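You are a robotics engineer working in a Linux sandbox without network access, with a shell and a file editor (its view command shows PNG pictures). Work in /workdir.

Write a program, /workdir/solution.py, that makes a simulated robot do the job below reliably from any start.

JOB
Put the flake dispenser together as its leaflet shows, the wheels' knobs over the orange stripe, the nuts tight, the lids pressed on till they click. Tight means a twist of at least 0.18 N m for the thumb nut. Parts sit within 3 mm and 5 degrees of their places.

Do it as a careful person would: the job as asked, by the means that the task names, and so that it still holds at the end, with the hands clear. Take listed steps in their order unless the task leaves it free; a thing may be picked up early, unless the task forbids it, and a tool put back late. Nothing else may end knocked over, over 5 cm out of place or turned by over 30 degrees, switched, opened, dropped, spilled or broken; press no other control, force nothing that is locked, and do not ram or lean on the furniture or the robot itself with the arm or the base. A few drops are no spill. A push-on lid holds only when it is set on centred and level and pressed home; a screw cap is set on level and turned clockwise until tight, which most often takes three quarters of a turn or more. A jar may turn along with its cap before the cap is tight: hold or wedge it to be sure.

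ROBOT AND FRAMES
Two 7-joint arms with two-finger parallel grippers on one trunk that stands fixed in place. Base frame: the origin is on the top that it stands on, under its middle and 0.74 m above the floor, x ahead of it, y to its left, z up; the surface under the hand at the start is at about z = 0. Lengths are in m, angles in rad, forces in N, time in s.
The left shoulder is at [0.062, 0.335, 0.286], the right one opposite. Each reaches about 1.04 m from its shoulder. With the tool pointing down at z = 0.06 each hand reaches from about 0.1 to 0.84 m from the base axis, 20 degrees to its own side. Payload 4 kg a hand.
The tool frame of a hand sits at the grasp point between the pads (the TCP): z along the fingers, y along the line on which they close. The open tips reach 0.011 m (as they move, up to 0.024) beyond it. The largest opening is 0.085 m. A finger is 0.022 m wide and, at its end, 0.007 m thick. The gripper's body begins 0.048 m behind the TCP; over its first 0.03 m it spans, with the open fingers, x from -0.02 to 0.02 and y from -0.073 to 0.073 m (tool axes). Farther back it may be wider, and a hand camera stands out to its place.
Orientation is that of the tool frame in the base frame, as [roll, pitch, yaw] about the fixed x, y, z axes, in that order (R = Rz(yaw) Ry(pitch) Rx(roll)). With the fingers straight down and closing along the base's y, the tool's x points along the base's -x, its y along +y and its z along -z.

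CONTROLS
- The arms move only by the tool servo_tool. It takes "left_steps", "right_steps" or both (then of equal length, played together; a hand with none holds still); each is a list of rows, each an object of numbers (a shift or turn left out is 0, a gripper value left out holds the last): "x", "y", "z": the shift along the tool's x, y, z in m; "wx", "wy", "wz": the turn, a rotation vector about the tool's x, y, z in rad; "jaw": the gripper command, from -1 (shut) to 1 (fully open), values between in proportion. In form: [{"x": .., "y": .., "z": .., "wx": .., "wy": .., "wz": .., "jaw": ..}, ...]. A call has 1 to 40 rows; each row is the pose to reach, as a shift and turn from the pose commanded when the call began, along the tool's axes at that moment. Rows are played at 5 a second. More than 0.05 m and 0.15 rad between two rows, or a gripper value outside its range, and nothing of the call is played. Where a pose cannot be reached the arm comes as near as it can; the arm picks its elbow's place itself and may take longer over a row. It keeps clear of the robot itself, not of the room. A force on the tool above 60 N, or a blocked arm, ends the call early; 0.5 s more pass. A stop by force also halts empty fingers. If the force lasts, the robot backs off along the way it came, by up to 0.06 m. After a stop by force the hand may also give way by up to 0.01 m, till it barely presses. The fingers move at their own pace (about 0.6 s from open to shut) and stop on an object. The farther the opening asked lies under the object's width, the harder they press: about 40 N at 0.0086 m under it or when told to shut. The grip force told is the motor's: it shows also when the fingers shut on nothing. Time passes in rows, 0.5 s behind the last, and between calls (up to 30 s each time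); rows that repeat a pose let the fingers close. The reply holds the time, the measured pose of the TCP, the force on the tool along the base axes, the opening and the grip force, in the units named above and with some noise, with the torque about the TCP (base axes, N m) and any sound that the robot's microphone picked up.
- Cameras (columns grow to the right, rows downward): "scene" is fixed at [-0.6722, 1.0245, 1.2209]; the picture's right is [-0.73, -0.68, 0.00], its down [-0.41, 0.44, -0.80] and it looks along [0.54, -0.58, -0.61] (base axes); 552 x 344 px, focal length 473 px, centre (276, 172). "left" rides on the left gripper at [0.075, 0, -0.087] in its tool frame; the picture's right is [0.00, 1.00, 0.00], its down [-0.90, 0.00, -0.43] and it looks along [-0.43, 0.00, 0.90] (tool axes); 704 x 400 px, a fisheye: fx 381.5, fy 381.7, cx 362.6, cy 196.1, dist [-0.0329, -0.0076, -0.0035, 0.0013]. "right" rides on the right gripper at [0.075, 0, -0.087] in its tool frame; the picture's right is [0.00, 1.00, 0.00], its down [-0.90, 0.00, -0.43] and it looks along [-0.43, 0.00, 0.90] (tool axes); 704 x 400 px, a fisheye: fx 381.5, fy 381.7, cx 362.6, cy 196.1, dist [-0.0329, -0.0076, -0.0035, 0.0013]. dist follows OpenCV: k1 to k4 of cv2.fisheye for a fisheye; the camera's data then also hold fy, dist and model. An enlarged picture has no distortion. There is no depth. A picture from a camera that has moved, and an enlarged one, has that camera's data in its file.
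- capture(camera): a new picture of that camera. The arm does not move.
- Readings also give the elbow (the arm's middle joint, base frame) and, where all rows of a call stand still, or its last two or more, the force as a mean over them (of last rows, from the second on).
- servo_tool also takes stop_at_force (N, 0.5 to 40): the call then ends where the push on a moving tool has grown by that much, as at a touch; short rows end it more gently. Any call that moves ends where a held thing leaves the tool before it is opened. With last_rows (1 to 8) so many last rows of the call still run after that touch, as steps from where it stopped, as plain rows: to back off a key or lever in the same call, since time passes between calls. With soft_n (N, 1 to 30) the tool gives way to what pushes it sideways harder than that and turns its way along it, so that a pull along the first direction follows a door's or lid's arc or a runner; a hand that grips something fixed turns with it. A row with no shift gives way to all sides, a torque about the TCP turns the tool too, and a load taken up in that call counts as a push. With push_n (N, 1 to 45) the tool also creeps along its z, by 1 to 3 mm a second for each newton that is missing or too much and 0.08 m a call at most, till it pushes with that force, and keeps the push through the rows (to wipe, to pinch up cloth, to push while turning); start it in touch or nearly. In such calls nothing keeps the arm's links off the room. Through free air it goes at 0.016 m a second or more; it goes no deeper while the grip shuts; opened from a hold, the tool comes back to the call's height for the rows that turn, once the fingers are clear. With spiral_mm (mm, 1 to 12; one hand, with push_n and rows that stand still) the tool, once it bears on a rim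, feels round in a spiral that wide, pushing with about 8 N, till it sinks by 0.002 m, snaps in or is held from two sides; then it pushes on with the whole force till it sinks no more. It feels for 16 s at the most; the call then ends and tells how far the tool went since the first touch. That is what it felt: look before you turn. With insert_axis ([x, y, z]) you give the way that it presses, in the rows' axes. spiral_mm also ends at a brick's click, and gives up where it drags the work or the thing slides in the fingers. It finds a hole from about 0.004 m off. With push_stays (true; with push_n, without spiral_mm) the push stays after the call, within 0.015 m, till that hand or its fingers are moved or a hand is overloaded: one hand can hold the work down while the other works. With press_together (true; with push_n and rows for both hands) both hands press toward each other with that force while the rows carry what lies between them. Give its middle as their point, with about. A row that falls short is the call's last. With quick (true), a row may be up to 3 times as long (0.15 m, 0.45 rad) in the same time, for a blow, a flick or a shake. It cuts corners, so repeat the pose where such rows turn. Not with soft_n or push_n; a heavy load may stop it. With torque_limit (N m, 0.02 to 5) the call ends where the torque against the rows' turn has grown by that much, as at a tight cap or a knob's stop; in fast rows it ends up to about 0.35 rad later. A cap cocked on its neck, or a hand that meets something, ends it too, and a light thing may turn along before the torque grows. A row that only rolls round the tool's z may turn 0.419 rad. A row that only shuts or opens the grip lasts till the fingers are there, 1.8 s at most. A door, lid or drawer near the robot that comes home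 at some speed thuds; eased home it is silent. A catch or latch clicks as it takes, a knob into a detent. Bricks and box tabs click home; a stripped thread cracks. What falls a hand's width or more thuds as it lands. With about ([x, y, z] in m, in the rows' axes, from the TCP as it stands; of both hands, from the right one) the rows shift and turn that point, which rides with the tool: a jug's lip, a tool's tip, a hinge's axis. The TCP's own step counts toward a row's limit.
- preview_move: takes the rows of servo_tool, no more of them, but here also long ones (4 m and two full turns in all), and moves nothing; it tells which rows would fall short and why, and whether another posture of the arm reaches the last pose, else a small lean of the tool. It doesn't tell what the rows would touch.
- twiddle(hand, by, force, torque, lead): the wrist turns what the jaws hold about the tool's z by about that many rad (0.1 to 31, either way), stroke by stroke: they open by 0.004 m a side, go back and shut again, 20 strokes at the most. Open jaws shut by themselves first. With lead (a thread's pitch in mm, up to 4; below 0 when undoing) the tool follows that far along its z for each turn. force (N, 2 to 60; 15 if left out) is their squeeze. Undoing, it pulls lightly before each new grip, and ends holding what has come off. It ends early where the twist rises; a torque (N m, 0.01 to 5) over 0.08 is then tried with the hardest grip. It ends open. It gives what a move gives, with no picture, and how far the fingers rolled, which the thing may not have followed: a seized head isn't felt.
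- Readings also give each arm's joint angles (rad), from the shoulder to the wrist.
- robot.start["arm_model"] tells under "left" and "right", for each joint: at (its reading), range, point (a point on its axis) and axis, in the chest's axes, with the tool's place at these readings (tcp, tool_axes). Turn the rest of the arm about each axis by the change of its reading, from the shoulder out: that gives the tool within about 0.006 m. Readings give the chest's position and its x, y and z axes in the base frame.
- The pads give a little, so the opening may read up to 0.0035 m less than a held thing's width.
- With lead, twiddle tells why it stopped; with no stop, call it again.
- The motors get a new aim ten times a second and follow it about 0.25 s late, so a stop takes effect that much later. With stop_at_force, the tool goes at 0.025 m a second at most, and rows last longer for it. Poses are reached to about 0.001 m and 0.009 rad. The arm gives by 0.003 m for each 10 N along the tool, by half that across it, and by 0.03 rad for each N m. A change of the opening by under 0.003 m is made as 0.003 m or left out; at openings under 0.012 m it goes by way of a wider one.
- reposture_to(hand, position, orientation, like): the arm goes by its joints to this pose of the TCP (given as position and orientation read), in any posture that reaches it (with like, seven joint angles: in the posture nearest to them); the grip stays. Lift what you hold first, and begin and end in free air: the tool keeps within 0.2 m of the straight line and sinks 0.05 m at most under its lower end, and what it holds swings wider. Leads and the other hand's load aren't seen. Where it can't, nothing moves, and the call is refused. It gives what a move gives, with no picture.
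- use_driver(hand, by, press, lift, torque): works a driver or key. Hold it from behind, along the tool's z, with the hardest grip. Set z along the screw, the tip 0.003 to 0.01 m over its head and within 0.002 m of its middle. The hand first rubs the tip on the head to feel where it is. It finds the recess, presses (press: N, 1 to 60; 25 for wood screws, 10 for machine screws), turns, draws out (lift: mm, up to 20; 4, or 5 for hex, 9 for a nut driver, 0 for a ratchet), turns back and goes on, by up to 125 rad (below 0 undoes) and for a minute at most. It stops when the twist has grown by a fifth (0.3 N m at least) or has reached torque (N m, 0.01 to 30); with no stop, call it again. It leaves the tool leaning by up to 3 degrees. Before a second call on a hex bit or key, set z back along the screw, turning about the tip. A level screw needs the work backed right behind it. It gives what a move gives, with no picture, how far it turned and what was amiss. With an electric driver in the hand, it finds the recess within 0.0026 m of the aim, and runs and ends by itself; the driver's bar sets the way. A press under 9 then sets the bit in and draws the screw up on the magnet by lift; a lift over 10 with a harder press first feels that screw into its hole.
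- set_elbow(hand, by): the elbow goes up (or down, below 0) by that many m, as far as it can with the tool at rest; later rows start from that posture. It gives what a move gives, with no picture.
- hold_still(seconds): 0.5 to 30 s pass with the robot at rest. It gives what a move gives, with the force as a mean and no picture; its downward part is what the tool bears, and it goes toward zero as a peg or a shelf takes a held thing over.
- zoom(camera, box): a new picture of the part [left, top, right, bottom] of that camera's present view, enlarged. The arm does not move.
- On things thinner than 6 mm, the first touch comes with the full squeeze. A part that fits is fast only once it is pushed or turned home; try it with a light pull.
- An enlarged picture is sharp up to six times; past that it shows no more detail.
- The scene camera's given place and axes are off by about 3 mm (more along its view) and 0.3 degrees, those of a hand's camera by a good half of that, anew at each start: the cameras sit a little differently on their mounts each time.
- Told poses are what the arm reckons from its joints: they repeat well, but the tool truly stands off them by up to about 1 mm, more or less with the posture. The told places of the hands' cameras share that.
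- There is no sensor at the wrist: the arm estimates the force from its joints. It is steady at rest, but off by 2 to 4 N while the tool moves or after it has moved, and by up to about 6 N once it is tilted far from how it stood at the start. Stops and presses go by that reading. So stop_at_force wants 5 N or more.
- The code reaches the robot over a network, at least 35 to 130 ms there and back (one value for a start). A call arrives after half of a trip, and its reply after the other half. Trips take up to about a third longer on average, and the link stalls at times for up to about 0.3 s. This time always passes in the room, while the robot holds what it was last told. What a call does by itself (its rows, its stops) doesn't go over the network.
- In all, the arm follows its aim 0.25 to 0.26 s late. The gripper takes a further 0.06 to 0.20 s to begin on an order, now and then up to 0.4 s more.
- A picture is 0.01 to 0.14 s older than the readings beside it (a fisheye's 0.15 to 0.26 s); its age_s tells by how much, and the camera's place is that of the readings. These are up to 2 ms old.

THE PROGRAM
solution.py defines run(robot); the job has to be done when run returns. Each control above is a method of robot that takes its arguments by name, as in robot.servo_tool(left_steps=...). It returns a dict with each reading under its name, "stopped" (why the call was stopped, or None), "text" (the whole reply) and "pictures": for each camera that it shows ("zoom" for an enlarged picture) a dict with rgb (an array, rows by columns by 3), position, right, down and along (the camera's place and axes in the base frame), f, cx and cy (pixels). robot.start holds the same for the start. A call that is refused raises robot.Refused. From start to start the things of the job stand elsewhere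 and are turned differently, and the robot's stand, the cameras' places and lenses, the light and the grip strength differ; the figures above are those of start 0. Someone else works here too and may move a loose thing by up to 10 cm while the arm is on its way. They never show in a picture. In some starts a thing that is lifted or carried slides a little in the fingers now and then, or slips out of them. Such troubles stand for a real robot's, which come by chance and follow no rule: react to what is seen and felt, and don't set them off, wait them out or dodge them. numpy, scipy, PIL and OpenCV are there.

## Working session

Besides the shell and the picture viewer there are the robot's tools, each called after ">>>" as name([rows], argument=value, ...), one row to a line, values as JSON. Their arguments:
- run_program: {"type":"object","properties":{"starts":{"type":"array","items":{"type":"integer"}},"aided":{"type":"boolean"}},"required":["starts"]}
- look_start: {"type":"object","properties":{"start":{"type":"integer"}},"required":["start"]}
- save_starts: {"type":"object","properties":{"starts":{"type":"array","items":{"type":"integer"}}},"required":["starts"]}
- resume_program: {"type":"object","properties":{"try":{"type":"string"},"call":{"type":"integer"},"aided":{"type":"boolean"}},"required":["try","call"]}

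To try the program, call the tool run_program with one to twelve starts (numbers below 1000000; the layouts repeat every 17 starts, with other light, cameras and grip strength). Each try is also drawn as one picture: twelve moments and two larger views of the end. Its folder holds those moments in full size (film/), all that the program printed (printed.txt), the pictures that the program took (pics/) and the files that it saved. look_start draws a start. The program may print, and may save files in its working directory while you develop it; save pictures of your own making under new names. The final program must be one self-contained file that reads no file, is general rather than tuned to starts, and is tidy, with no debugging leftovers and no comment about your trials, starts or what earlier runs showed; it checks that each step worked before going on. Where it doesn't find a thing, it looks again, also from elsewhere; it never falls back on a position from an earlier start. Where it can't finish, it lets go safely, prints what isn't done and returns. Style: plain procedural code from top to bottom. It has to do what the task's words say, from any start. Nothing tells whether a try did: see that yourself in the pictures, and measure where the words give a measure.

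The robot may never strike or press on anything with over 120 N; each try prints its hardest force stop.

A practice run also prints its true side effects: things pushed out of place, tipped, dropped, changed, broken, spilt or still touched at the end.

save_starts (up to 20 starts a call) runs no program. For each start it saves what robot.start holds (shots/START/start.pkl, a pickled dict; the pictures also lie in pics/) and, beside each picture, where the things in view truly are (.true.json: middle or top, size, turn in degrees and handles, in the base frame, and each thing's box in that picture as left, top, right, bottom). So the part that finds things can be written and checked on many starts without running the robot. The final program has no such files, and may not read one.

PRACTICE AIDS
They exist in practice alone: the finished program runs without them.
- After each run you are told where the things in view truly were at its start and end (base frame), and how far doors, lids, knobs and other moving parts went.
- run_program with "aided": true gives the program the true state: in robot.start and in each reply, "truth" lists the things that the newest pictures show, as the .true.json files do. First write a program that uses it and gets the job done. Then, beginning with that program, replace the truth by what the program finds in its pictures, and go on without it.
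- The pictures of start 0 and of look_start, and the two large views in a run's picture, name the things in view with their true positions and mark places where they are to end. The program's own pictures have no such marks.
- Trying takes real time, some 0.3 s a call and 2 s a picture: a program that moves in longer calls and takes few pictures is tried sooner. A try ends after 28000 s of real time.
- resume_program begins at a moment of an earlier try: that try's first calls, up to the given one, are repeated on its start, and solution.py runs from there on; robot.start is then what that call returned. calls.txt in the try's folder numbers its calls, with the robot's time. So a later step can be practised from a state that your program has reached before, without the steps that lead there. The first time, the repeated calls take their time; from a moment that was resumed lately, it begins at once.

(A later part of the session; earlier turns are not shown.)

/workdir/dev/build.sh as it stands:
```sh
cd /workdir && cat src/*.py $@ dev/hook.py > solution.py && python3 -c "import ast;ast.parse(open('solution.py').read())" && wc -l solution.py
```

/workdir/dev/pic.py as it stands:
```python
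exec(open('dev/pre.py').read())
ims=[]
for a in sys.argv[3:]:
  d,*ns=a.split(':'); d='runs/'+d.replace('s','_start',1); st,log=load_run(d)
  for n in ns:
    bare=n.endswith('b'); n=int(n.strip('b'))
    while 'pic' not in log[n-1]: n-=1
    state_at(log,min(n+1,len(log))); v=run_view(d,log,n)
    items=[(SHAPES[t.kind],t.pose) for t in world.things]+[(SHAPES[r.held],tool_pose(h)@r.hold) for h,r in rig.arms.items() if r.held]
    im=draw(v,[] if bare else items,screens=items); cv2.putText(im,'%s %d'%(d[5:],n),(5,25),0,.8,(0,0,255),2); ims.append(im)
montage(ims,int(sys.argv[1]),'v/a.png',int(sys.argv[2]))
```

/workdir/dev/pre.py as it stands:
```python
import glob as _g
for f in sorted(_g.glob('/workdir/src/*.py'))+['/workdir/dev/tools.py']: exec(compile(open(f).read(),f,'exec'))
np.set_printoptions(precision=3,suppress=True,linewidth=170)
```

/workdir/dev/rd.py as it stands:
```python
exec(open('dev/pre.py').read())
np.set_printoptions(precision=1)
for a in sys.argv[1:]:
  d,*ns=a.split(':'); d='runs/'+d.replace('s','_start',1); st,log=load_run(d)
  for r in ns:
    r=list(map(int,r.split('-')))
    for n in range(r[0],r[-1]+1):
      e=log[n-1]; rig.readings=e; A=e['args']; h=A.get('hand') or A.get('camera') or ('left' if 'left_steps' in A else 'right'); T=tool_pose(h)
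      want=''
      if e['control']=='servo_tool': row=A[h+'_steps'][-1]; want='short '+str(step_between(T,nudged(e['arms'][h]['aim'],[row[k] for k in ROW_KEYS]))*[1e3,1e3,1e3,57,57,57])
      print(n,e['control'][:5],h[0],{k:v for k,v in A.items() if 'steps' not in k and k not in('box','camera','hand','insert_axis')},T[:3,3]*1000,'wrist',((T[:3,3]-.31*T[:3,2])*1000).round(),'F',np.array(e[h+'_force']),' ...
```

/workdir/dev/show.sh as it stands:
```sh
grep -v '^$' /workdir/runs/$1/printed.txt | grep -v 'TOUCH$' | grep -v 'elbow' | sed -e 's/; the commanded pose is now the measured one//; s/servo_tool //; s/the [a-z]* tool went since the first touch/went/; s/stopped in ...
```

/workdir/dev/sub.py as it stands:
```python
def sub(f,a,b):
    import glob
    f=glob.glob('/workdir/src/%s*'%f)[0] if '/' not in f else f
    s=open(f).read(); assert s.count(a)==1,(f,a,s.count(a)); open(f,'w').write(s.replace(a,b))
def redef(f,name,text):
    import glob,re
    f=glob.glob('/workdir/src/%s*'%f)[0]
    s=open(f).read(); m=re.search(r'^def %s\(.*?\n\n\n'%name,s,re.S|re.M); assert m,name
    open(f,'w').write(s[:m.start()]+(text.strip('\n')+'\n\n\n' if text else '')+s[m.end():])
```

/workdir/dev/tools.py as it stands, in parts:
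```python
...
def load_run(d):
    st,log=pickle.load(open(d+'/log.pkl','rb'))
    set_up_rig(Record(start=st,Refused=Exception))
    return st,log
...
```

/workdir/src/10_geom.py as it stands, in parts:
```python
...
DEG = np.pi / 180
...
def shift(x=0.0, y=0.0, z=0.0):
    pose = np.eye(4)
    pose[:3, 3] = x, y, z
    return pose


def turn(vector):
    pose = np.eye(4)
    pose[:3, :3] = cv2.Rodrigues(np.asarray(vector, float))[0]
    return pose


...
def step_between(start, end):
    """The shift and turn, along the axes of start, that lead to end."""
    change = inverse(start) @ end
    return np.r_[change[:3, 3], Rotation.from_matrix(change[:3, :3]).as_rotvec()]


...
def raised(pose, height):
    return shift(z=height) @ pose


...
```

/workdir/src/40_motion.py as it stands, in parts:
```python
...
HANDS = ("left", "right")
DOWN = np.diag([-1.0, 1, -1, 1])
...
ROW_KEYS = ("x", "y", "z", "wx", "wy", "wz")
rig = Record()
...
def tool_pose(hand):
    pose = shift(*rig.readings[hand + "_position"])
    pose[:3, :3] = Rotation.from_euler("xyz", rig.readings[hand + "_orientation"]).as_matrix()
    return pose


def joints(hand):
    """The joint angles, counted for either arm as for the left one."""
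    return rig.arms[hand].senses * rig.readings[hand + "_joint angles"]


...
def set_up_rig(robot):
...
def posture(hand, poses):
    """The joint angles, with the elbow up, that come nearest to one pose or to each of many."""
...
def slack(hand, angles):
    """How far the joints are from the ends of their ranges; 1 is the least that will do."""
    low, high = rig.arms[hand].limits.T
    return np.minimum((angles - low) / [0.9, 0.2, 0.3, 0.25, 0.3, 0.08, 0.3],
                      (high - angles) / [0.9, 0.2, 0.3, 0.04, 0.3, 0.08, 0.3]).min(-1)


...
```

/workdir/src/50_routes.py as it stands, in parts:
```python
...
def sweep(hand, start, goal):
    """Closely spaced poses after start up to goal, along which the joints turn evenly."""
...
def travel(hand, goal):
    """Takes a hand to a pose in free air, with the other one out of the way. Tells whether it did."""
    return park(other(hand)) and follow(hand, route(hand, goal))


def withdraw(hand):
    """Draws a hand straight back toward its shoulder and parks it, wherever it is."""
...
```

View /workdir/v/a.png

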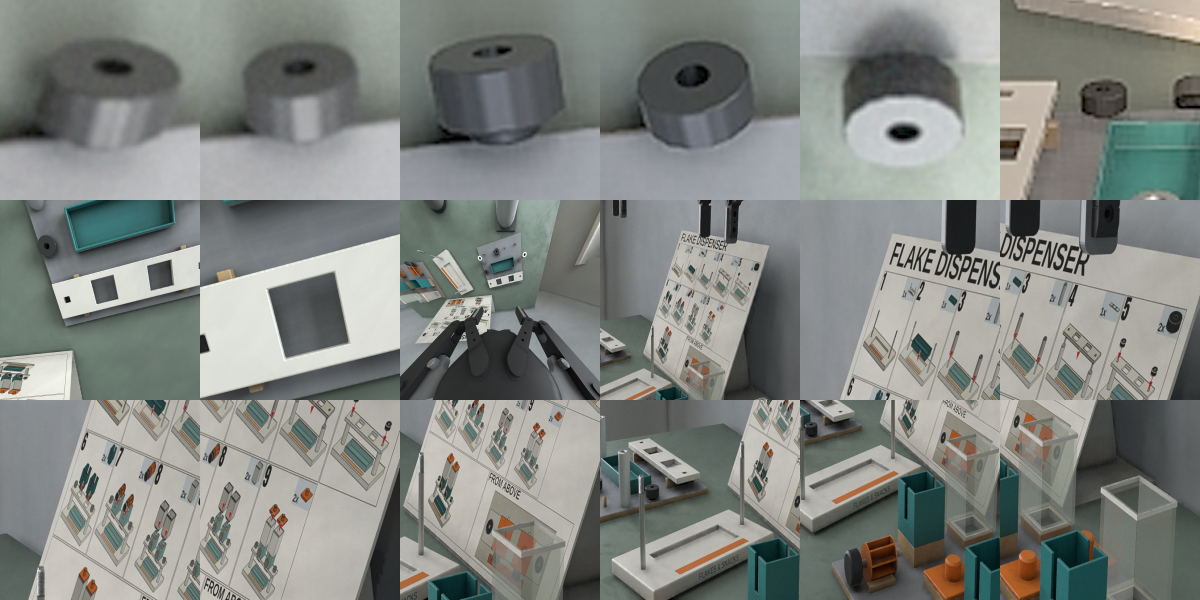

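```bash
cd /workdir
cat > dev/e7.py <<'E'
def run(robot):
    set_up_rig(robot)
    for h in HANDS: withdraw(h)
    h='left'; arm=rig.arms[h]
    print(travel(h,shift(.38,0,.28)@turn(Z*2.3)@DOWN))
    for z,tilt in ((.03,0),(.15,0),(.03,35)):
      print(z,tilt)
      for x in np.arange(.30,.07,-.04):
        line=''
        for y in np.arange(.12,-.56,-.05):
            hd=np.arctan2(y-arm.shoulder[1],x-arm.shoulder[0]); T=shift(x,y,z)@turn(Z*(hd+np.pi))@DOWN
            if tilt: T=shift(x,y,z)@turn(Y*tilt*DEG)@turn(Z*(hd+np.pi))@DOWN
            ps=sweep(h,arm.aim,raised(T,.1))[::-1][::3][::-1]+[T]
            r=robot.preview_move(left_steps=[dict(zip(ROW_KEYS,step_between(arm.aim,p).tolist())) for p in ps])
            t=r['text']; c='A' if 'other arm' in t else 'B' if 'body' in t else '.' if 'every row' in t else 'x'
            if c!='.' and c not in _T: _T[c]=1; print({k:v for k,v in r.items() if not k.startswith(('left','right','chest'))})
            line+=c+(' ' if slack(h,posture(h,T))>1 else '!')
        print('%.2f'%x,line)
E
sh dev/build.sh dev/e7.py
```

```text
1686 solution.py
```

>>> run_program(starts=[3])

```text
start 3: the program ran to its end; ended at 63 s after 259 calls; force stops 0; side effects: none; picture: runs/012_start3/film.png
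truly, at the start (base frame, m): dispenser base middle [0.291, 0.006, 0.049], turned 60.0 degrees; crumb catcher middle [0.387, 0.254, 0.01], turned 107.0 degrees; bridge plate middle [0.486, 0.288, 0.018], turned -93.0 degrees; pillar middle [0.359, 0.378, 0.035], turned -170.0 degrees; chute middle [0.356, -0.245, 0.037], turned -93.0 degrees; paddle wheel middle [0.268, -0.26, 0.018], turned -93.0 degrees; hopper middle [0.446, -0.251, 0.05], turned -93.0 degrees; pillar middle [0.306, 0.203, 0.035], turned -93.0 degrees; chute middle [0.345, -0.425, 0.037], turned -93.0 degrees; paddle wheel middle [0.267, -0.34, 0.018], turned -156.0 degrees; hopper middle [0.435, -0.43, 0.05], turned -93.0 degrees; thumb nut middle [0.313, 0.331, 0.008], turned -93.0 degrees; hopper lid middle [0.351, -0.335, 0.017], turned -93.0 degrees; thumb nut middle [0.431, 0.399, 0.008], turned -62.0 degrees; hopper lid middle [0.44, -0.34, 0.017], turned -93.0 degrees; hopper board middle [0.351, -0.335, 0.006], turned -93.0 degrees
truly, at the end (base frame, m): dispenser base middle [0.291, 0.006, 0.049], turned 60.0 degrees; crumb catcher middle [0.387, 0.254, 0.01], turned 107.0 degrees; bridge plate middle [0.486, 0.288, 0.018], turned -93.0 degrees; pillar middle [0.359, 0.378, 0.035], turned -170.0 degrees; chute middle [0.356, -0.245, 0.037], turned -93.0 degrees; paddle wheel middle [0.268, -0.26, 0.018], turned -93.0 degrees; hopper middle [0.446, -0.251, 0.05], turned -93.0 degrees; pillar middle [0.306, 0.203, 0.035], turned -93.0 degrees; chute middle [0.345, -0.425, 0.037], turned -93.0 degrees; paddle wheel middle [0.267, -0.34, 0.018], turned -156.0 degrees; hopper middle [0.435, -0.43, 0.05], turned -93.0 degrees; thumb nut middle [0.313, 0.331, 0.008], turned -93.0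 degrees; hopper lid middle [0.351, -0.335, 0.017], turned -93.0 degrees; thumb nut middle [0.431, 0.399, 0.008], turned -62.0 degrees; hopper lid middle [0.44, -0.34, 0.017], turned -93.0 degrees; dispenser leaflet middle [0.634, -0.043, 0.125], turned -94.0 degrees
```

```bash
cd /workdir && grep -v '^$' runs/012_start3/printed.txt | cut -c1-600
```

```text
   7   26    # set_elbow left hand out of reach, approached as far as the arm can: row 1
   7   26    elbow [ 0.4  0.5 -0.6  1.4  0.3  1.3 -0.2] -> [ 0.5  0.4 -0.4  1.4  0.2  1.3 -0.1]
True
0.03 0
{'stopped': None, 'text': 'left hand would fall short: row 6, 7 (row 6: joint 4 at its end (1 is at the shoulder); short by 0.052 m and 0.052 rad; no clear posture reaches the last pose from here; it does with the tool turned by [-0.244, -0.087, 0.0] rad about the base axes)', 'pictures': {}}
0.30 . . . . . . . . . . x!x!x!x!
0.26 . . . . . . . . . . x!x!x!x!
0.22 . . . . . . . . . . x!x!x!x!
{'stopped': None, 'text': "left hand would fall short: row 6 (row 6: the arm would meet the robot's body; short by 0.083 m and 0.0 rad; no clear posture reaches the last pose from here; it does with the tool turned by [-0.262, -0.052, 0.0] rad about the base axes)", 'pictures': {}}
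0.18 .!. . . . . . . B B . x!x!x!
{'stopped': None, 'text': 'left hand would fall short: row 5, 6 (row 5: the arm would meet the other arm; short by 0.015 m and 0.017 rad; no clear posture reaches the last pose from here; it does with the tool turned by [-0.262, -0.035, 0.0] rad about the base axes)', 'pictures': {}}
0.14 .!. . . . . . A A B B x!x!x!
0.10 x!. B B . . . A A B B B!B!B!
0.15 0
0.30 . . . . . . . . . x x!x!x!x!
0.26 . . . . . . . . . x x!x!x!x!
0.22 . . . . . . . . . . x!x!x!x!
0.18 . . . . . . . . A A x!x!x!x!
0.14 . . . . . . . A A A A!x!x!x!
0.10 . . . . . . A A A A A!A!A!A!
0.03 35
0.30 . . . . . . . . x!x!x!x!x!x!
0.26 . . . . . . . . . x!x!x!x!x!
0.22 . . . . . . . . . x!x!x!x!x!
0.18 . . . . . . . . . . x!x!x!x!
0.14 . . . . . . . . B B x!x!x!B!
0.10 . . . . . . . . B B B!B!B!B!
real 69 s, in calls 14 s, cpu 1, sim 25.9
```

```bash
cd /workdir && cat > /tmp/n.py <<'E'
exec(open('dev/pre.py').read())
np.set_printoptions(precision=1)
for s in (13,15):
  st,log=load_run(f'runs/011_start{s}'); was={h:0 for h in HANDS}; prev={}
  for n,e in enumerate(log[6:]):
    rig.readings=e
    for h in HANDS:
      q=posture(h,tool_pose(h)); a=rig.arms[h]; el=(shift(*a.shoulder)@turn(-Z*q[0])@turn(Y*q[1])@shift(z=a.links[0]))[:3,3]
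      off=np.linalg.norm(el-e[h+'_elbow'])>.2 or abs(q[6]-joints(h)[6])>1.5
      cur='%s %s'%(joints(h),q)
      if off!=was[h]: print(s,n+7,h,e['control'],off,prev[h],'->',cur)
      was[h]=off; prev[h]=cur
E
python3 /tmp/n.py; python3 dev/rd.py 011s3:210-215:88-90 011s13:293-301
```

```text
13 135 left servo_tool True [-0.5 -0.5 -0.6  2.3 -0.1  1.1 -0.4] [ 0.6 -0.4  0.   2.3  0.3  1.2 -1.1] -> [-0.5 -0.7 -0.5  2.3 -0.2  1.1 -0.5] [ 0.9 -0.4  0.   2.4  0.3  1.2 -1.6]
13 136 left set_elbow False [-0.5 -0.7 -0.5  2.3 -0.2  1.1 -0.5] [ 0.9 -0.4  0.   2.4  0.3  1.2 -1.6] -> [ 0.8 -0.4 -0.1  2.4  0.3  1.2 -1.5] [ 1.  -0.4  0.   2.4  0.3  1.2 -1.6]
13 141 left servo_tool True [ 0.1 -0.2  0.5  2.1  0.1  1.2 -0.1] [-0.5 -0.1  0.   2.1 -0.   1.2 -0. ] -> [-0.3 -0.8  0.5  2.4  0.3  1.2  0.1] [-2.  -0.5  0.   2.4 -0.3  1.2  1.6]
13 142 left set_elbow False [-0.3 -0.8  0.5  2.4  0.3  1.2  0.1] [-2.  -0.5  0.   2.4 -0.3  1.2  1.6] -> [-1.4 -0.5  0.3  2.4 -0.2  1.1  1.2] [-2.  -0.5  0.   2.4 -0.3  1.2  1.6]
13 157 left servo_tool True [-0.9 -0.3 -0.5  2.1 -0.   1.2  0.2] [-0.2 -0.2  0.   2.2  0.1  1.2 -0. ] -> [-0.9 -0.6 -0.6  2.3 -0.2  1.2 -0.1] [ 0.5 -0.4  0.   2.3  0.3  1.2 -1. ]
13 159 left set_elbow False [-0.8 -0.8 -0.5  2.4 -0.3  1.2 -0.1] [ 1.  -0.4  0.   2.4  0.3  1.2 -1.6] -> [ 0.9 -0.4 -0.   2.4  0.3  1.2 -1.5] [ 0.9 -0.4  0.   2.4  0.3  1.2 -1.6]
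13 164 left servo_tool True [ 0.5 -0.2  0.8  2.1  0.2  1.2 -0.3] [-0.5 -0.1  0.   2.1 -0.   1.2 -0. ] -> [-0.  -0.9  0.5  2.4  0.4  1.3 -0.2] [-2.  -0.5  0.   2.4 -0.3  1.2  1.6]
13 167 left servo_tool False [ 0.5 -0.6  1.1  2.4  0.4  1.1 -0.2] [-1.2 -0.1  0.   2.3 -0.1  1.   0.7] -> [ 1.6 -0.4  1.9  2.3  0.4  1.  -0.5] [-0.5  0.2  0.   2.3  0.   0.9  0. ]
13 172 left servo_tool True [ 2.4  0.3  2.4  2.4 -0.   1.  -0.4] [ 0.3 -0.2  0.   2.4  0.2  1.  -0.9] -> [ 2.6  0.7  2.7  2.4 -0.2  1.1 -0.3] [ 0.9 -0.4  0.   2.4  0.3  1.2 -1.6]
13 175 left servo_tool False [ 3.   0.6  2.8  2.4  0.   1.1 -0.7] [ 0.9 -0.4  0.   2.4  0.3  1.2 -1.6] -> [ 2.   0.1  2.7  2.1 -0.1  1.2  0.2] [-0.5 -0.1  0.   2.1  0.   1.2 -0. ]
13 182 left servo_tool True [ 0.6  0.4  2.1  2.4 -0.4  1.2  1.3] [-1.1 -0.1  0.   2.3 -0.1  1.   0.7] -> [ 0.6  0.7  1.7  2.3 -0.6  1.2  1. ] [-0.5  0.2  0.   2.3  0.   0.9  0. ]
13 183 left set_elbow False [ 0.6  0.7  1.7  2.3 -0.6  1.2  1. ] [-0.5  0.2  0.   2.3  0.   0.9  0. ] -> [ 0.1  0.2  0.7  2.3 -0.1  0.9  0.2] [-0.5  0.2  0.   2.3  0.   0.9  0. ]
13 264 right twiddle True [-1.1  0.7 -0.4  1.4  0.3  1.  -0.3] [-0.9  0.7  0.   1.4  0.   1.  -0.1] -> [-1.4  0.8 -0.8  1.5  0.7  1.1  3.1] [-0.9  0.7  0.   1.4  0.   1.  -2.7]
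13 266 right twiddle False [-1.3  0.8 -0.7  1.5  0.5  1.1  3. ] [-0.9  0.7  0.   1.4 -0.   1.  -2.9] -> [-1.1  0.7 -0.4  1.5  0.3  1.   1.9] [-0.9  0.7  0.   1.5  0.   1.   2.2]
13 303 right twiddle True [-1.   0.4 -0.5  2.   0.3  0.7  1.5] [-0.6  0.4  0.   2.   0.   0.7  1.9] -> [-1.3  0.6 -1.1  2.   0.7  0.9  3.1] [-0.6  0.4  0.   2.   0.   0.7 -2.5]
13 305 right twiddle False [-1.4  0.6 -1.1  2.1  0.7  0.9  3.1] [-0.6  0.4  0.   2.   0.   0.7 -2.5] -> [-0.9  0.4 -0.5  2.   0.3  0.7  1.7] [-0.6  0.4  0.   2.   0.   0.7  2. ]
15 110 right servo_tool True [-1.2 -0.2 -0.7  1.9 -0.3  1.3  0.3] [-0.4 -0.1  0.   1.9 -0.1  1.2  0.2] -> [-1.  -0.7 -0.8  2.1 -0.5  1.5  0.3] [ 0.6 -0.2  0.   2.1  0.   1.2 -0.6]
15 112 right set_elbow False [-1.  -0.8 -1.   2.  -0.7  1.6  0.1] [ 1.  -0.1  0.   2.   0.   1.2 -1. ] -> [-0.2 -0.2 -1.   2.  -0.2  1.2 -0.7] [ 0.9 -0.1  0.   2.  -0.   1.2 -0.9]
15 142 right servo_tool True [-0.5  0.6  0.2  1.6  0.6  0.1 -1.2] [-0.6  0.6  0.   1.6  1.1  0.2 -1.7] -> [-0.5  1.3  1.   1.5  0.3 -0.2 -1.4] [-1.   1.   0.   1.6 -1.  -0.6  0.5]
15 144 right set_elbow False [-0.6  1.4  1.   1.5  0.2 -0.2 -1.4] [-1.1  1.1  0.   1.6 -1.  -0.7  0.5] -> [-0.9  1.1  0.2  1.5 -1.  -0.5  0.3] [-1.1  1.1  0.   1.6 -1.  -0.7  0.5]
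15 147 right servo_tool True [-0.9  1.1  0.2  1.5 -1.  -0.5  0.3] [-1.1  1.1  0.   1.6 -1.  -0.7  0.5] -> [-1.   1.3  0.3  1.2 -1.1 -0.4  0.4] [-1.2  1.2  0.   1.2  2.1  0.6 -2.5]
15 160 right servo_tool False [-1.5  0.6 -0.9  2.  -2.8 -0.4  0.5] [-0.9  0.5  0.   1.9 -0.9  0.5 -1.6] -> [-1.4  0.8 -0.6  2.  -2.5 -0.1  0.3] [-0.9  0.7  0.   2.  -1.5  0.4 -0.9]
15 162 right servo_tool True [-1.4  0.8 -0.6  2.  -2.5 -0.1  0.3] [-0.9  0.7  0.   2.  -1.5  0.4 -0.9] -> [-1.7  0.7 -0.9  2.1 -2.6 -0.3  0.3] [-1.   0.5  0.   2.1 -1.   0.5 -1.3]
210 servo l {} [341.2 102.3 163.8] wrist [341. 103. 474.] F [ 0.2 -2.  -0.2] w41.9 short [ 0.   0.  -0.6  0.1 -0.1 -0.2] [ 0.7  0.3 -0.   2.   0.   0.8 -0.1]
211 servo l {'stop_at_force': 10} [340.8 102.2 124.6] wrist [341. 103. 435.] F [ 1.1 -1.5  0.1] w41.9 short [ 0.3 -0.3  0.2  0.1 -0.1 -0.2] [ 0.7  0.4 -0.   2.1  0.   0.7 -0.2]
212 twidd l {'by': 20, 'force': 20, 'torque': 0.3, 'lead': 1.25} [340.9 101.3 121.1] wrist [340. 101. 431.] F [ 2.6 -2.5  0.7] w41.6  [-0.1  0.8 -1.3  2.   0.9  1.   2.9]
213 twidd l {'by': 20, 'force': 20, 'torque': 0.3, 'lead': 1.25} [339.9 101.3 118.6] wrist [335.  97. 429.] F [-0.8 -1.5 -2.1] w41.2  [-0.1  0.8 -1.3  2.   0.9  1.   2.9]
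214 twidd l {'by': 20, 'force': 20, 'torque': 0.3, 'lead': 1.25} [339.7 101.7 117.7] wrist [336. 102. 428.] F [-0.4 -2.2 -0.9] w41.2  [ 0.1  0.6 -0.9  2.1  0.6  0.8  1.7]
215 servo l {} [339.6 101.7 197.3] wrist [335. 102. 507.] F [ 0.8 -2.1 -2.1] w41.2 short [-0.1 -0.  -0.4 -0.1  0.1 -0. ] [-0.1  0.4 -1.   1.9  0.5  1.   1.8]
88 servo r {'stop_at_force': 8} [291.6   5.6  38.3] wrist [291.   5. 348.] F [ 0.2  0.1 -1.2] w54.7 short [-0.3 -0.1  6.5 -0.1  0.1  0.1] [-1.   0.6 -0.   2.   0.   0.5 -0.1]
89 servo r {'push_n': 10, 'spiral_mm': 4} [293.1   6.1  30.4] wrist [293.   6. 340.] F [-0.7 -0.1  6. ] w55.3 short [-1.1 -1.1 -7.9 -0.1 -0.   2.9] [-1.   0.7 -0.   2.   0.   0.5 -0.1]
90 servo r {} [293.1   6.1  30.4] wrist [293.   6. 340.] F [ 0.6  0.8 -2.3] w64.1 short [ 0.  0.  0. -0.  0.  0.] [-1.   0.7 -0.   2.   0.   0.5 -0.1]
293 servo r {'stop_at_force': 8} [ 382.3 -108.2  132.2] wrist [ 375. -111.  442.] F [-1.7 -0.3  1. ] w28.1 short [-0.3 -0.   9.5  0.2 -0.1  0.2] [-0.5  0.4  0.1  2.  -0.1  0.7  0.1]
294 servo r {'push_n': 10, 'spiral_mm': 4} [ 382.2 -107.1  124.9] wrist [ 379. -109.  435.] F [0.6 0.9 7.5] w28.1 short [-0.4  1.  -7.3 -0.2  0.7  0.7] [-0.5  0.4  0.1  2.  -0.1  0.7  0.1]
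295 servo r {} [ 382.2 -107.2  124.8] wrist [ 379. -109.  435.] F [-0.5 -0.4 -0.4] w36.7 short [ 0.1 -0.1 -0.1  0.  -0.  -0.1] [-0.5  0.4  0.1  2.  -0.1  0.7  0.1]
296 servo r {} [ 379.  -108.8  211.2] wrist [ 375. -111.  521.] F [-0.8  0.7 -0.4] w36.7 short [ 2.4  0.2 -3.7  0.  -0.1 -0.1] [-0.5  0.3  0.1  1.9 -0.   1.   0.1]
297 zoom r {} [ 379.  -108.8  211.2] wrist [ 375. -111.  521.] F [-0.8  0.7 -0.4] w36.7  [-0.5  0.3  0.1  1.9 -0.   1.   0.1]
298 servo r {} [ 377.5 -111.   159.7] wrist [ 378. -111.  470.] F [-1.4  0.5 -1.3] w36.7 short [ 2.5  0.1 -4.1 -0.1  0.   0.1] [-0.5  0.4  0.1  1.9 -0.1  0.8  0.1]
299 servo r {} [ 377.7 -111.4  159.4] wrist [ 378. -112.  469.] F [-1.3  0.7 -1.2] w41.6 short [ 2.5 -0.3 -4.4 -0.1  0.1  0.1] [-0.5  0.4  0.1  1.9 -0.1  0.8  0.1]
300 servo r {'stop_at_force': 10} [ 377.6 -111.1  120.2] wrist [ 378. -111.  430.] F [-2.9  0.8 -0.4] w41.6 short [ 2.5 -0.  -3.6 -0.1  0.1  0.1] [-0.5  0.4  0.1  2.  -0.1  0.7  0.1]
301 twidd r {'by': 20, 'force': 20, 'torque': 0.3, 'lead': 1.25} [ 372.8 -114.5  122.8] wrist [ 372. -117.  433.] F [-0.4 -0.4 -0.2] w7.6  [-0.9  0.4 -0.3  2.   0.2  0.7  0.6]
```

```bash
cd /workdir && ls . src dev runs && wc -l src/*.py && cat src/10_geom.py src/20_models.py
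```

```text
.:
dev
pics
runs
shots
solution.py
src
start0
tab.py
tab.txt
v

dev:
build.sh
cal1.py
detect.py
dims1.py
e2.py
e3.py
e4.py
e4head.py
e5.py
e6.py
e7.py
hook.py
lib0.py
mont.py
overlay.py
pic.py
plantest.py
pre.py
rd.py
show.sh
sub.py
tools.py

runs:
002_start1
003_start7
005_start6
006_start3
006_start6
007_start0
007_start11
007_start12
007_start15
007_start27
007_start4
007_start6
007_start8
007_start9
008_start3
009_start3
010_start0
010_start10
010_start11
010_start13
010_start14
010_start15
010_start16
010_start27
010_start5
010_start6
010_start8
010_start9
011_start13
011_start15
011_start3
012_start3

src:
10_geom.py
20_models.py
30_vision.py
35_search.py
40_motion.py
50_routes.py
60_looking.py
70_plan.py
80_job.py
  178 src/10_geom.py
  119 src/20_models.py
  198 src/30_vision.py
  203 src/35_search.py
  149 src/40_motion.py
  133 src/50_routes.py
  216 src/60_looking.py
  123 src/70_plan.py
  278 src/80_job.py
 1597 total
"""Assembles the flake dispenser with two arms, guided by the hand cameras.

Every thing on the table is modelled as boxes and cylinders. The models are found in
pictures by their edges and colours, and the same models serve to plan grasps that touch
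nothing else. Poses are 4 x 4 matrices in the base frame, in metres.
"""
from dataclasses import dataclass
from functools import lru_cache
from itertools import product
from types import SimpleNamespace as Record

import cv2
import numpy as np
from scipy import ndimage
from scipy.spatial.transform import Rotation

MM = 0.001
DEG = np.pi / 180
X, Y, Z = np.eye(3)


# ---------------------------------------------------------------- poses

def shift(x=0.0, y=0.0, z=0.0):
    pose = np.eye(4)
    pose[:3, 3] = x, y, z
    return pose


def turn(vector):
    pose = np.eye(4)
    pose[:3, :3] = cv2.Rodrigues(np.asarray(vector, float))[0]
    return pose


def inverse(pose):
    return np.linalg.inv(pose)


def carry(pose, points):
    return points @ pose[:3, :3].T + pose[:3, 3]


def unit(vectors):
    return vectors / (np.linalg.norm(vectors, axis=-1, keepdims=True) + 1e-12)


def nudged(pose, step):
    """The pose after a shift and a turn (six numbers) along its own axes."""
    return pose @ shift(*step[:3]) @ turn(step[3:])


def step_between(start, end):
    """The shift and turn, along the axes of start, that lead to end."""
    change = inverse(start) @ end
    return np.r_[change[:3, 3], Rotation.from_matrix(change[:3, :3]).as_rotvec()]


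def gap(start, end):
    """Distance and angle between two poses."""
    step = step_between(start, end)
    return np.linalg.norm(step[:3]), np.linalg.norm(step[3:])


def raised(pose, height):
    return shift(z=height) @ pose


# ---------------------------------------------------------------- solid models

HOLE, CLEAR, HAZE, METAL, GREY, WOOD, WHITE, BLACK, TEAL, ORANGE = range(10)


def block(colour, length, width, bottom, top, x=0, y=0):
    """A box given in mm, as a row: middle, half sizes, roundness, colour."""
    sizes = [x, y, (bottom + top) / 2, length / 2, width / 2, (top - bottom) / 2]
    return [size * MM for size in sizes] + [0, colour]


def drum(colour, diameter, bottom, top, x=0, y=0):
    """A cylinder along z, as a row like that of a block."""
    return block(colour, diameter, diameter, bottom, top, x, y)[:6] + [1, colour]


def distances(solids, points):
    """Signed distance of every point (rows) from every solid (columns)."""
    offset = points[:, None] - solids[:, :3]
    out = np.abs(offset) - solids[:, 3:6]
    drums = solids[:, 6] > 0
    out[:, drums, 0] = np.hypot(offset[:, drums, 0], offset[:, drums, 1]) - solids[drums, 3]
    out[:, drums, 1] = -1
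    return np.sqrt((np.maximum(out, 0) ** 2).sum(2)) + np.minimum(out.max(2), 0)


def clearance(solids, points):
    """Signed distance of every point from the body that the solids and holes make."""
    apart = distances(solids, points)
    holes = solids[:, 7] == HOLE
    return np.maximum(apart[:, ~holes].min(1), -apart[:, holes].min(1, initial=1))


def first_hit(solids, eye, rays, passing=CLEAR):
    """Where each ray first meets material that it cannot pass, in ray lengths; inf where it does not."""
    solids = solids[solids[:, 7] != passing]
    holes, drums = solids[:, 7] == HOLE, solids[:, 6] > 0
    half = solids[:, 3:6] + 1e-6 * holes[:, None]
    start = eye - solids[:, :3]
    slope = 1 / (rays[:, None] + 1e-12)
    enter = -start * slope - half * np.abs(slope)
    leave = -start * slope + half * np.abs(slope)
    flat = (rays[:, :2] ** 2).sum(1, keepdims=True) + 1e-15
    middle = -(rays[:, :2] @ start[drums, :2].T) / flat
    square = middle ** 2 - ((start[drums, :2] ** 2).sum(1) - half[drums, 0] ** 2) / flat
    chord = np.where(square > 0, np.sqrt(np.abs(square)), -1)
    enter[:, drums, :2] = (middle - chord)[..., None]
    leave[:, drums, :2] = (middle + chord)[..., None]
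    enter, leave = enter.max(2), leave.min(2)
    probes = np.where(holes, leave, enter) + 1e-7
    within = (probes[..., None] > enter[:, None]) & (probes[..., None] < leave[:, None])
    filled = within[..., ~holes].any(2) & ~within[..., holes].any(2) & (probes > 0)
    return np.where(filled, probes, np.inf).min(1)


def spread(half, spacing):
    """Evenly spaced places between -1 and 1 on a line of the given half length."""
    count = max(1, round(2 * half / spacing))
    return (np.arange(count) + 0.5) * 2 / count - 1


def sharp_edges(solids, spacing):
    """Points on the edges of a body, with their directions and the solid of each."""
    points, directions, owners = [], [], []
    for owner, solid in enumerate(solids):
        found = []
        if solid[6]:
            for angle, end in product(np.pi * spread(np.pi * solid[3], 0.7 * spacing), (-1, 1)):
                found.append(([np.cos(angle), np.sin(angle), end], [-np.sin(angle), np.cos(angle), 0]))
        else:
            for axis, a, b in product(range(3), (-1, 1), (-1, 1)):
                if solid[3 + axis] > 1.7 * MM:
                    found += [(np.roll([place, a, b], axis), np.roll(X, axis))
                              for place in spread(solid[3 + axis], spacing)]
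        points += [solid[:3] + solid[3:6] * place for place, _ in found]
        directions += [direction for _, direction in found]
        owners += [owner] * len(found)
    points, directions, owners = np.array(points), np.array(directions, float), np.array(owners)
    first = np.where(np.abs(directions[:, 2:]) > 0.5, X, Z)
    second = np.cross(directions, first)
    filled = sum(clearance(solids, points + 0.05 * MM * (a * first + b * second)) < 0
                 for a, b in product((-1, 1), (-1, 1)))
    real = filled % 2 == 1
    return points[real], directions[real], owners[real]


def surface_points(solids, spacing):
    """Points all over the outside of a body, for collision tests."""
    clouds = []
    for solid in solids[solids[:, 7] != HOLE]:
        lines = [np.linspace(-1, 1, int(np.ceil(2 * half / spacing)) + 1) for half in solid[3:6]]
        grid = np.stack(np.meshgrid(*lines), -1).reshape(-1, 3)
        grid = grid[np.abs(grid).max(1) == 1]
        if solid[6]:
            grid[:, :2] = unit(grid[:, :2]) * np.abs(grid[:, :2]).max(1, keepdims=True)
        clouds.append(solid[:3] + grid * solid[3:6])
    points = np.vstack(clouds)
    return points[np.abs(clearance(solids, points)) < 0.6 * MM]


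def model(solids, bevel=0.5, spacing=3):
    solids = np.array(solids, float)
    points, directions, owners = sharp_edges(solids, spacing * MM)
    skin = surface_points(solids, max(4, spacing) * MM)
    middle = (skin.min(0) + skin.max(0)) / 2
    return Record(solids=solids, points=points, directions=directions, owners=owners, skin=skin,
                  bevel=bevel * MM, spacing=spacing * MM, middle=middle,
                  radius=np.linalg.norm(skin - middle, axis=1).max())


# ---------------------------------------------------------------- the things of the job

SIDES = (-1, 1)


def frame(colour, outer, inner, bottom, top, x=0, y=0):
    """A square tube."""
    return [block(colour, outer, outer, bottom, top, x, y), block(HOLE, inner, inner, bottom, top, x, y)]


# The base has its stripe toward -y, a chute its slots along y, a wheel its knob toward -z.
SHAPES = {
    "base": model([block(WHITE, 260, 120, 0, 18), block(HOLE, 152, 57, 15, 18),
                   block(ORANGE, 150, 14, 18, 18.2, y=-45),
                   *[drum(METAL, 8, 18, 113, x=108 * side) for side in SIDES]], bevel=1.5, spacing=6),
    "catcher": model([block(TEAL, 150, 55, -10, 10), block(HOLE, 144.8, 49.8, -7.3, 10)], spacing=5),
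    "pillar": model([drum(METAL, 22, -35, 35), drum(HOLE, 9, -34, 34),
                     drum(HOLE, 11.4, 34, 35), drum(HOLE, 11.4, -35, -34)]),
    "plate": model([block(WHITE, 250, 56, -4, 4),
                    *[block(HOLE, 37.2, 37.2, -4, 4, x=45 * side) for side in SIDES],
                    *[block(HOLE, 9.4, 9.4, -4, 4, x=108 * side) for side in SIDES]], spacing=5),
    "nut": model([drum(BLACK, 27.7, -8, 8), drum(HOLE, 8.4, -8, 8)], spacing=2.5),
    "chute": model([block(TEAL, 52, 52, -17, 35), block(TEAL, 36, 36, -35, -17),
                    block(HOLE, 46.4, 46.4, -14, 35), block(HOLE, 31.8, 31.8, -35, -14),
                    *[block(HOLE, 9.2, 2.8, 1, 35, y=24.6 * side) for side in SIDES]]),
    "wheel": model([drum(BLACK, 31, -41, -26.7), drum(WHITE, 8, -26.7, 40.5), drum(ORANGE, 35, -14.7, 26.5)]),
    "hopper": model([*frame(WHITE, 59, 58, 43, 47), block(CLEAR, 58, 58, -38, 43),
                     *frame(WHITE, 44.8, 38.6, -47, -38)], bevel=0.2, spacing=4),
    "lid": model([block(ORANGE, 60, 60, -6, -2), drum(ORANGE, 22, -2, 13), block(ORANGE, 52, 52, -14, -6)], bevel=1),
    "pillar board": model([block(GREY, 260, 260, 0, 8),
                           *[block(WOOD, 8, 66, 8, 22, x=85 * side, y=90) for side in SIDES],
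                           *[drum(WOOD, 7, 8, 23, x=x, y=-90) for x in (-97.5, -32.5, 32.5, 97.5)]], spacing=8),
    "hopper board": model([block(GREY, 260, 260, 0, 8),
                           *[row for side in SIDES for row in frame(WOOD, 52, 38, 8, 28, x=90 * side)],
                           *[row for side in SIDES for row in frame(WOOD, 58, 47, 8, 20, x=90 * side, y=90)],
                           *[row for y in (0, 90) for row in frame(WOOD, 60, 54, 8, 18, y=y)],
                           *[block(WOOD, 10, 40, 8, 14, x=x, y=-88) for x in (-89, -51, 51, 89)]], spacing=8),
    "leaflet": model([block(WHITE, 420, 322, -2, 0)], spacing=12),
}
LEAFLET_UP = np.array([0, np.sin(55 * DEG), np.cos(55 * DEG)])

# For each kind: how many there are, how often it repeats in a turn about its z (0: it is round),
# whether it is the same upside down, and which of its axes may point up when it is at rest.
KINDS = {
    "base": Record(count=1, folds=1, flips=False, ups=[Z]),
    "leaflet": Record(count=1, folds=1, flips=False, ups=[LEAFLET_UP]),
    "hopper board": Record(count=1, folds=1, flips=False, ups=[Z]),
    "pillar board": Record(count=1, folds=1, flips=False, ups=[Z]),
    "catcher": Record(count=1, folds=2, flips=False, ups=[Z, -Z, Y]),
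    "plate": Record(count=1, folds=2, flips=True, ups=[Z]),
    "chute": Record(count=2, folds=2, flips=False, ups=[Z, X, Y, -Z]),
    "lid": Record(count=2, folds=4, flips=False, ups=[Z, -Z]),
    "wheel": Record(count=2, folds=0, flips=False, ups=[X, Z]),
    "nut": Record(count=2, folds=0, flips=True, ups=[Z, X]),
    "hopper": Record(count=2, folds=4, flips=False, ups=[Z, X, -Z]),
    "pillar": Record(count=2, folds=0, flips=True, ups=[Z, X]),
}
FURNISHINGS = ("base", "leaflet", "hopper board", "pillar board")


def standing_on(up, onto=Z):
    """The turn that brings a direction of a model to point up."""
    axis = np.cross(up, onto)
    return turn((unit(axis) if axis.any() else X) * np.arccos(np.clip(up @ onto, -1, 1)))


@lru_cache(maxsize=None)
def symmetries(kind):
    """The turns that leave a thing looking the same."""
    folds = KINDS[kind].folds or 24
    return np.array([turn(X * np.pi * flip) @ turn(Z * 2 * np.pi * fold / folds)
                     for flip in range(1 + KINDS[kind].flips) for fold in range(folds)])


def leaning_ups(kind):
    """The directions of a model that may point up when it leans on something."""
    traits = KINDS[kind]
    arcs = [(side, end) for side in (X, Y)[:1 + (traits.folds == 2)] for end in (Z, -Z)[:2 - traits.flips]]
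    return [unit(first + slope * second) for first, second in arcs + [(X, Y)] * (traits.folds > 0)
            for slope in (0.4, 1, 2.5)]


@lru_cache(maxsize=None)
def gripper_with_gap(millimetres):
    half = millimetres / 2
    tip = fingertip(millimetres * MM) / MM
    solids = [block(BLACK, 66, 84, -142, -66), block(BLACK, 28, 30, -96, -58, x=-34),
              block(BLACK, 70, 34, -124, -79, x=66), block(WHITE, 50, 94, -172, -138, x=55),
              drum(WHITE, 78, -260, -142), drum(WHITE, 110, -355, -260)]
    knuckle = 62 + half * 0.25
    for side in SIDES:
        for length, inner, outer, back, front in [
                (22, half, half + 7.5, tip - 38, tip), (15, half + 7, half + 13.5, tip - 40, tip - 6),
                (35, half + 1, half + 16, tip - 54, tip - 37), (27, half + 10, half + 33, tip - 62, tip - 44),
                (39, min(half, 0.5 * half + 5), 0.5 * half + 48, -72, tip - 54), (27, 0, knuckle, -98, -62)]:
            solids.append(block(BLACK, length, outer - inner, back, front, y=side * (inner + outer) / 2))
    solids = np.array(solids)
    return Record(solids=solids, skin=surface_points(solids, 40 * MM))


def open_pads():
    """The outline of the fully open fingertips, as a hand's own camera sees it."""
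    pads = model([block(GREY, 19.9, 8.4, -27, 10.4, x=-0.95, y=46.85 * side) for side in SIDES], 0.2, 1)
    x, y, z = pads.points.T / MM
    clean = (z > 10) | (z > -15) & ((x > 0) == (abs(y) > 47))
    pads.points, pads.directions, pads.owners = pads.points[clean], pads.directions[clean], pads.owners[clean]
    return pads


def fingertip(width):
    """How far the fingertips reach beyond the TCP at an opening; they swing on links."""
    return np.sqrt(0.0575 ** 2 - (width / 2 - 0.0057) ** 2) - 0.033


def gripper(width):
    """The model of a hand with its camera and wrist, in the tool frame."""
    return gripper_with_gap(round(width / MM))
```

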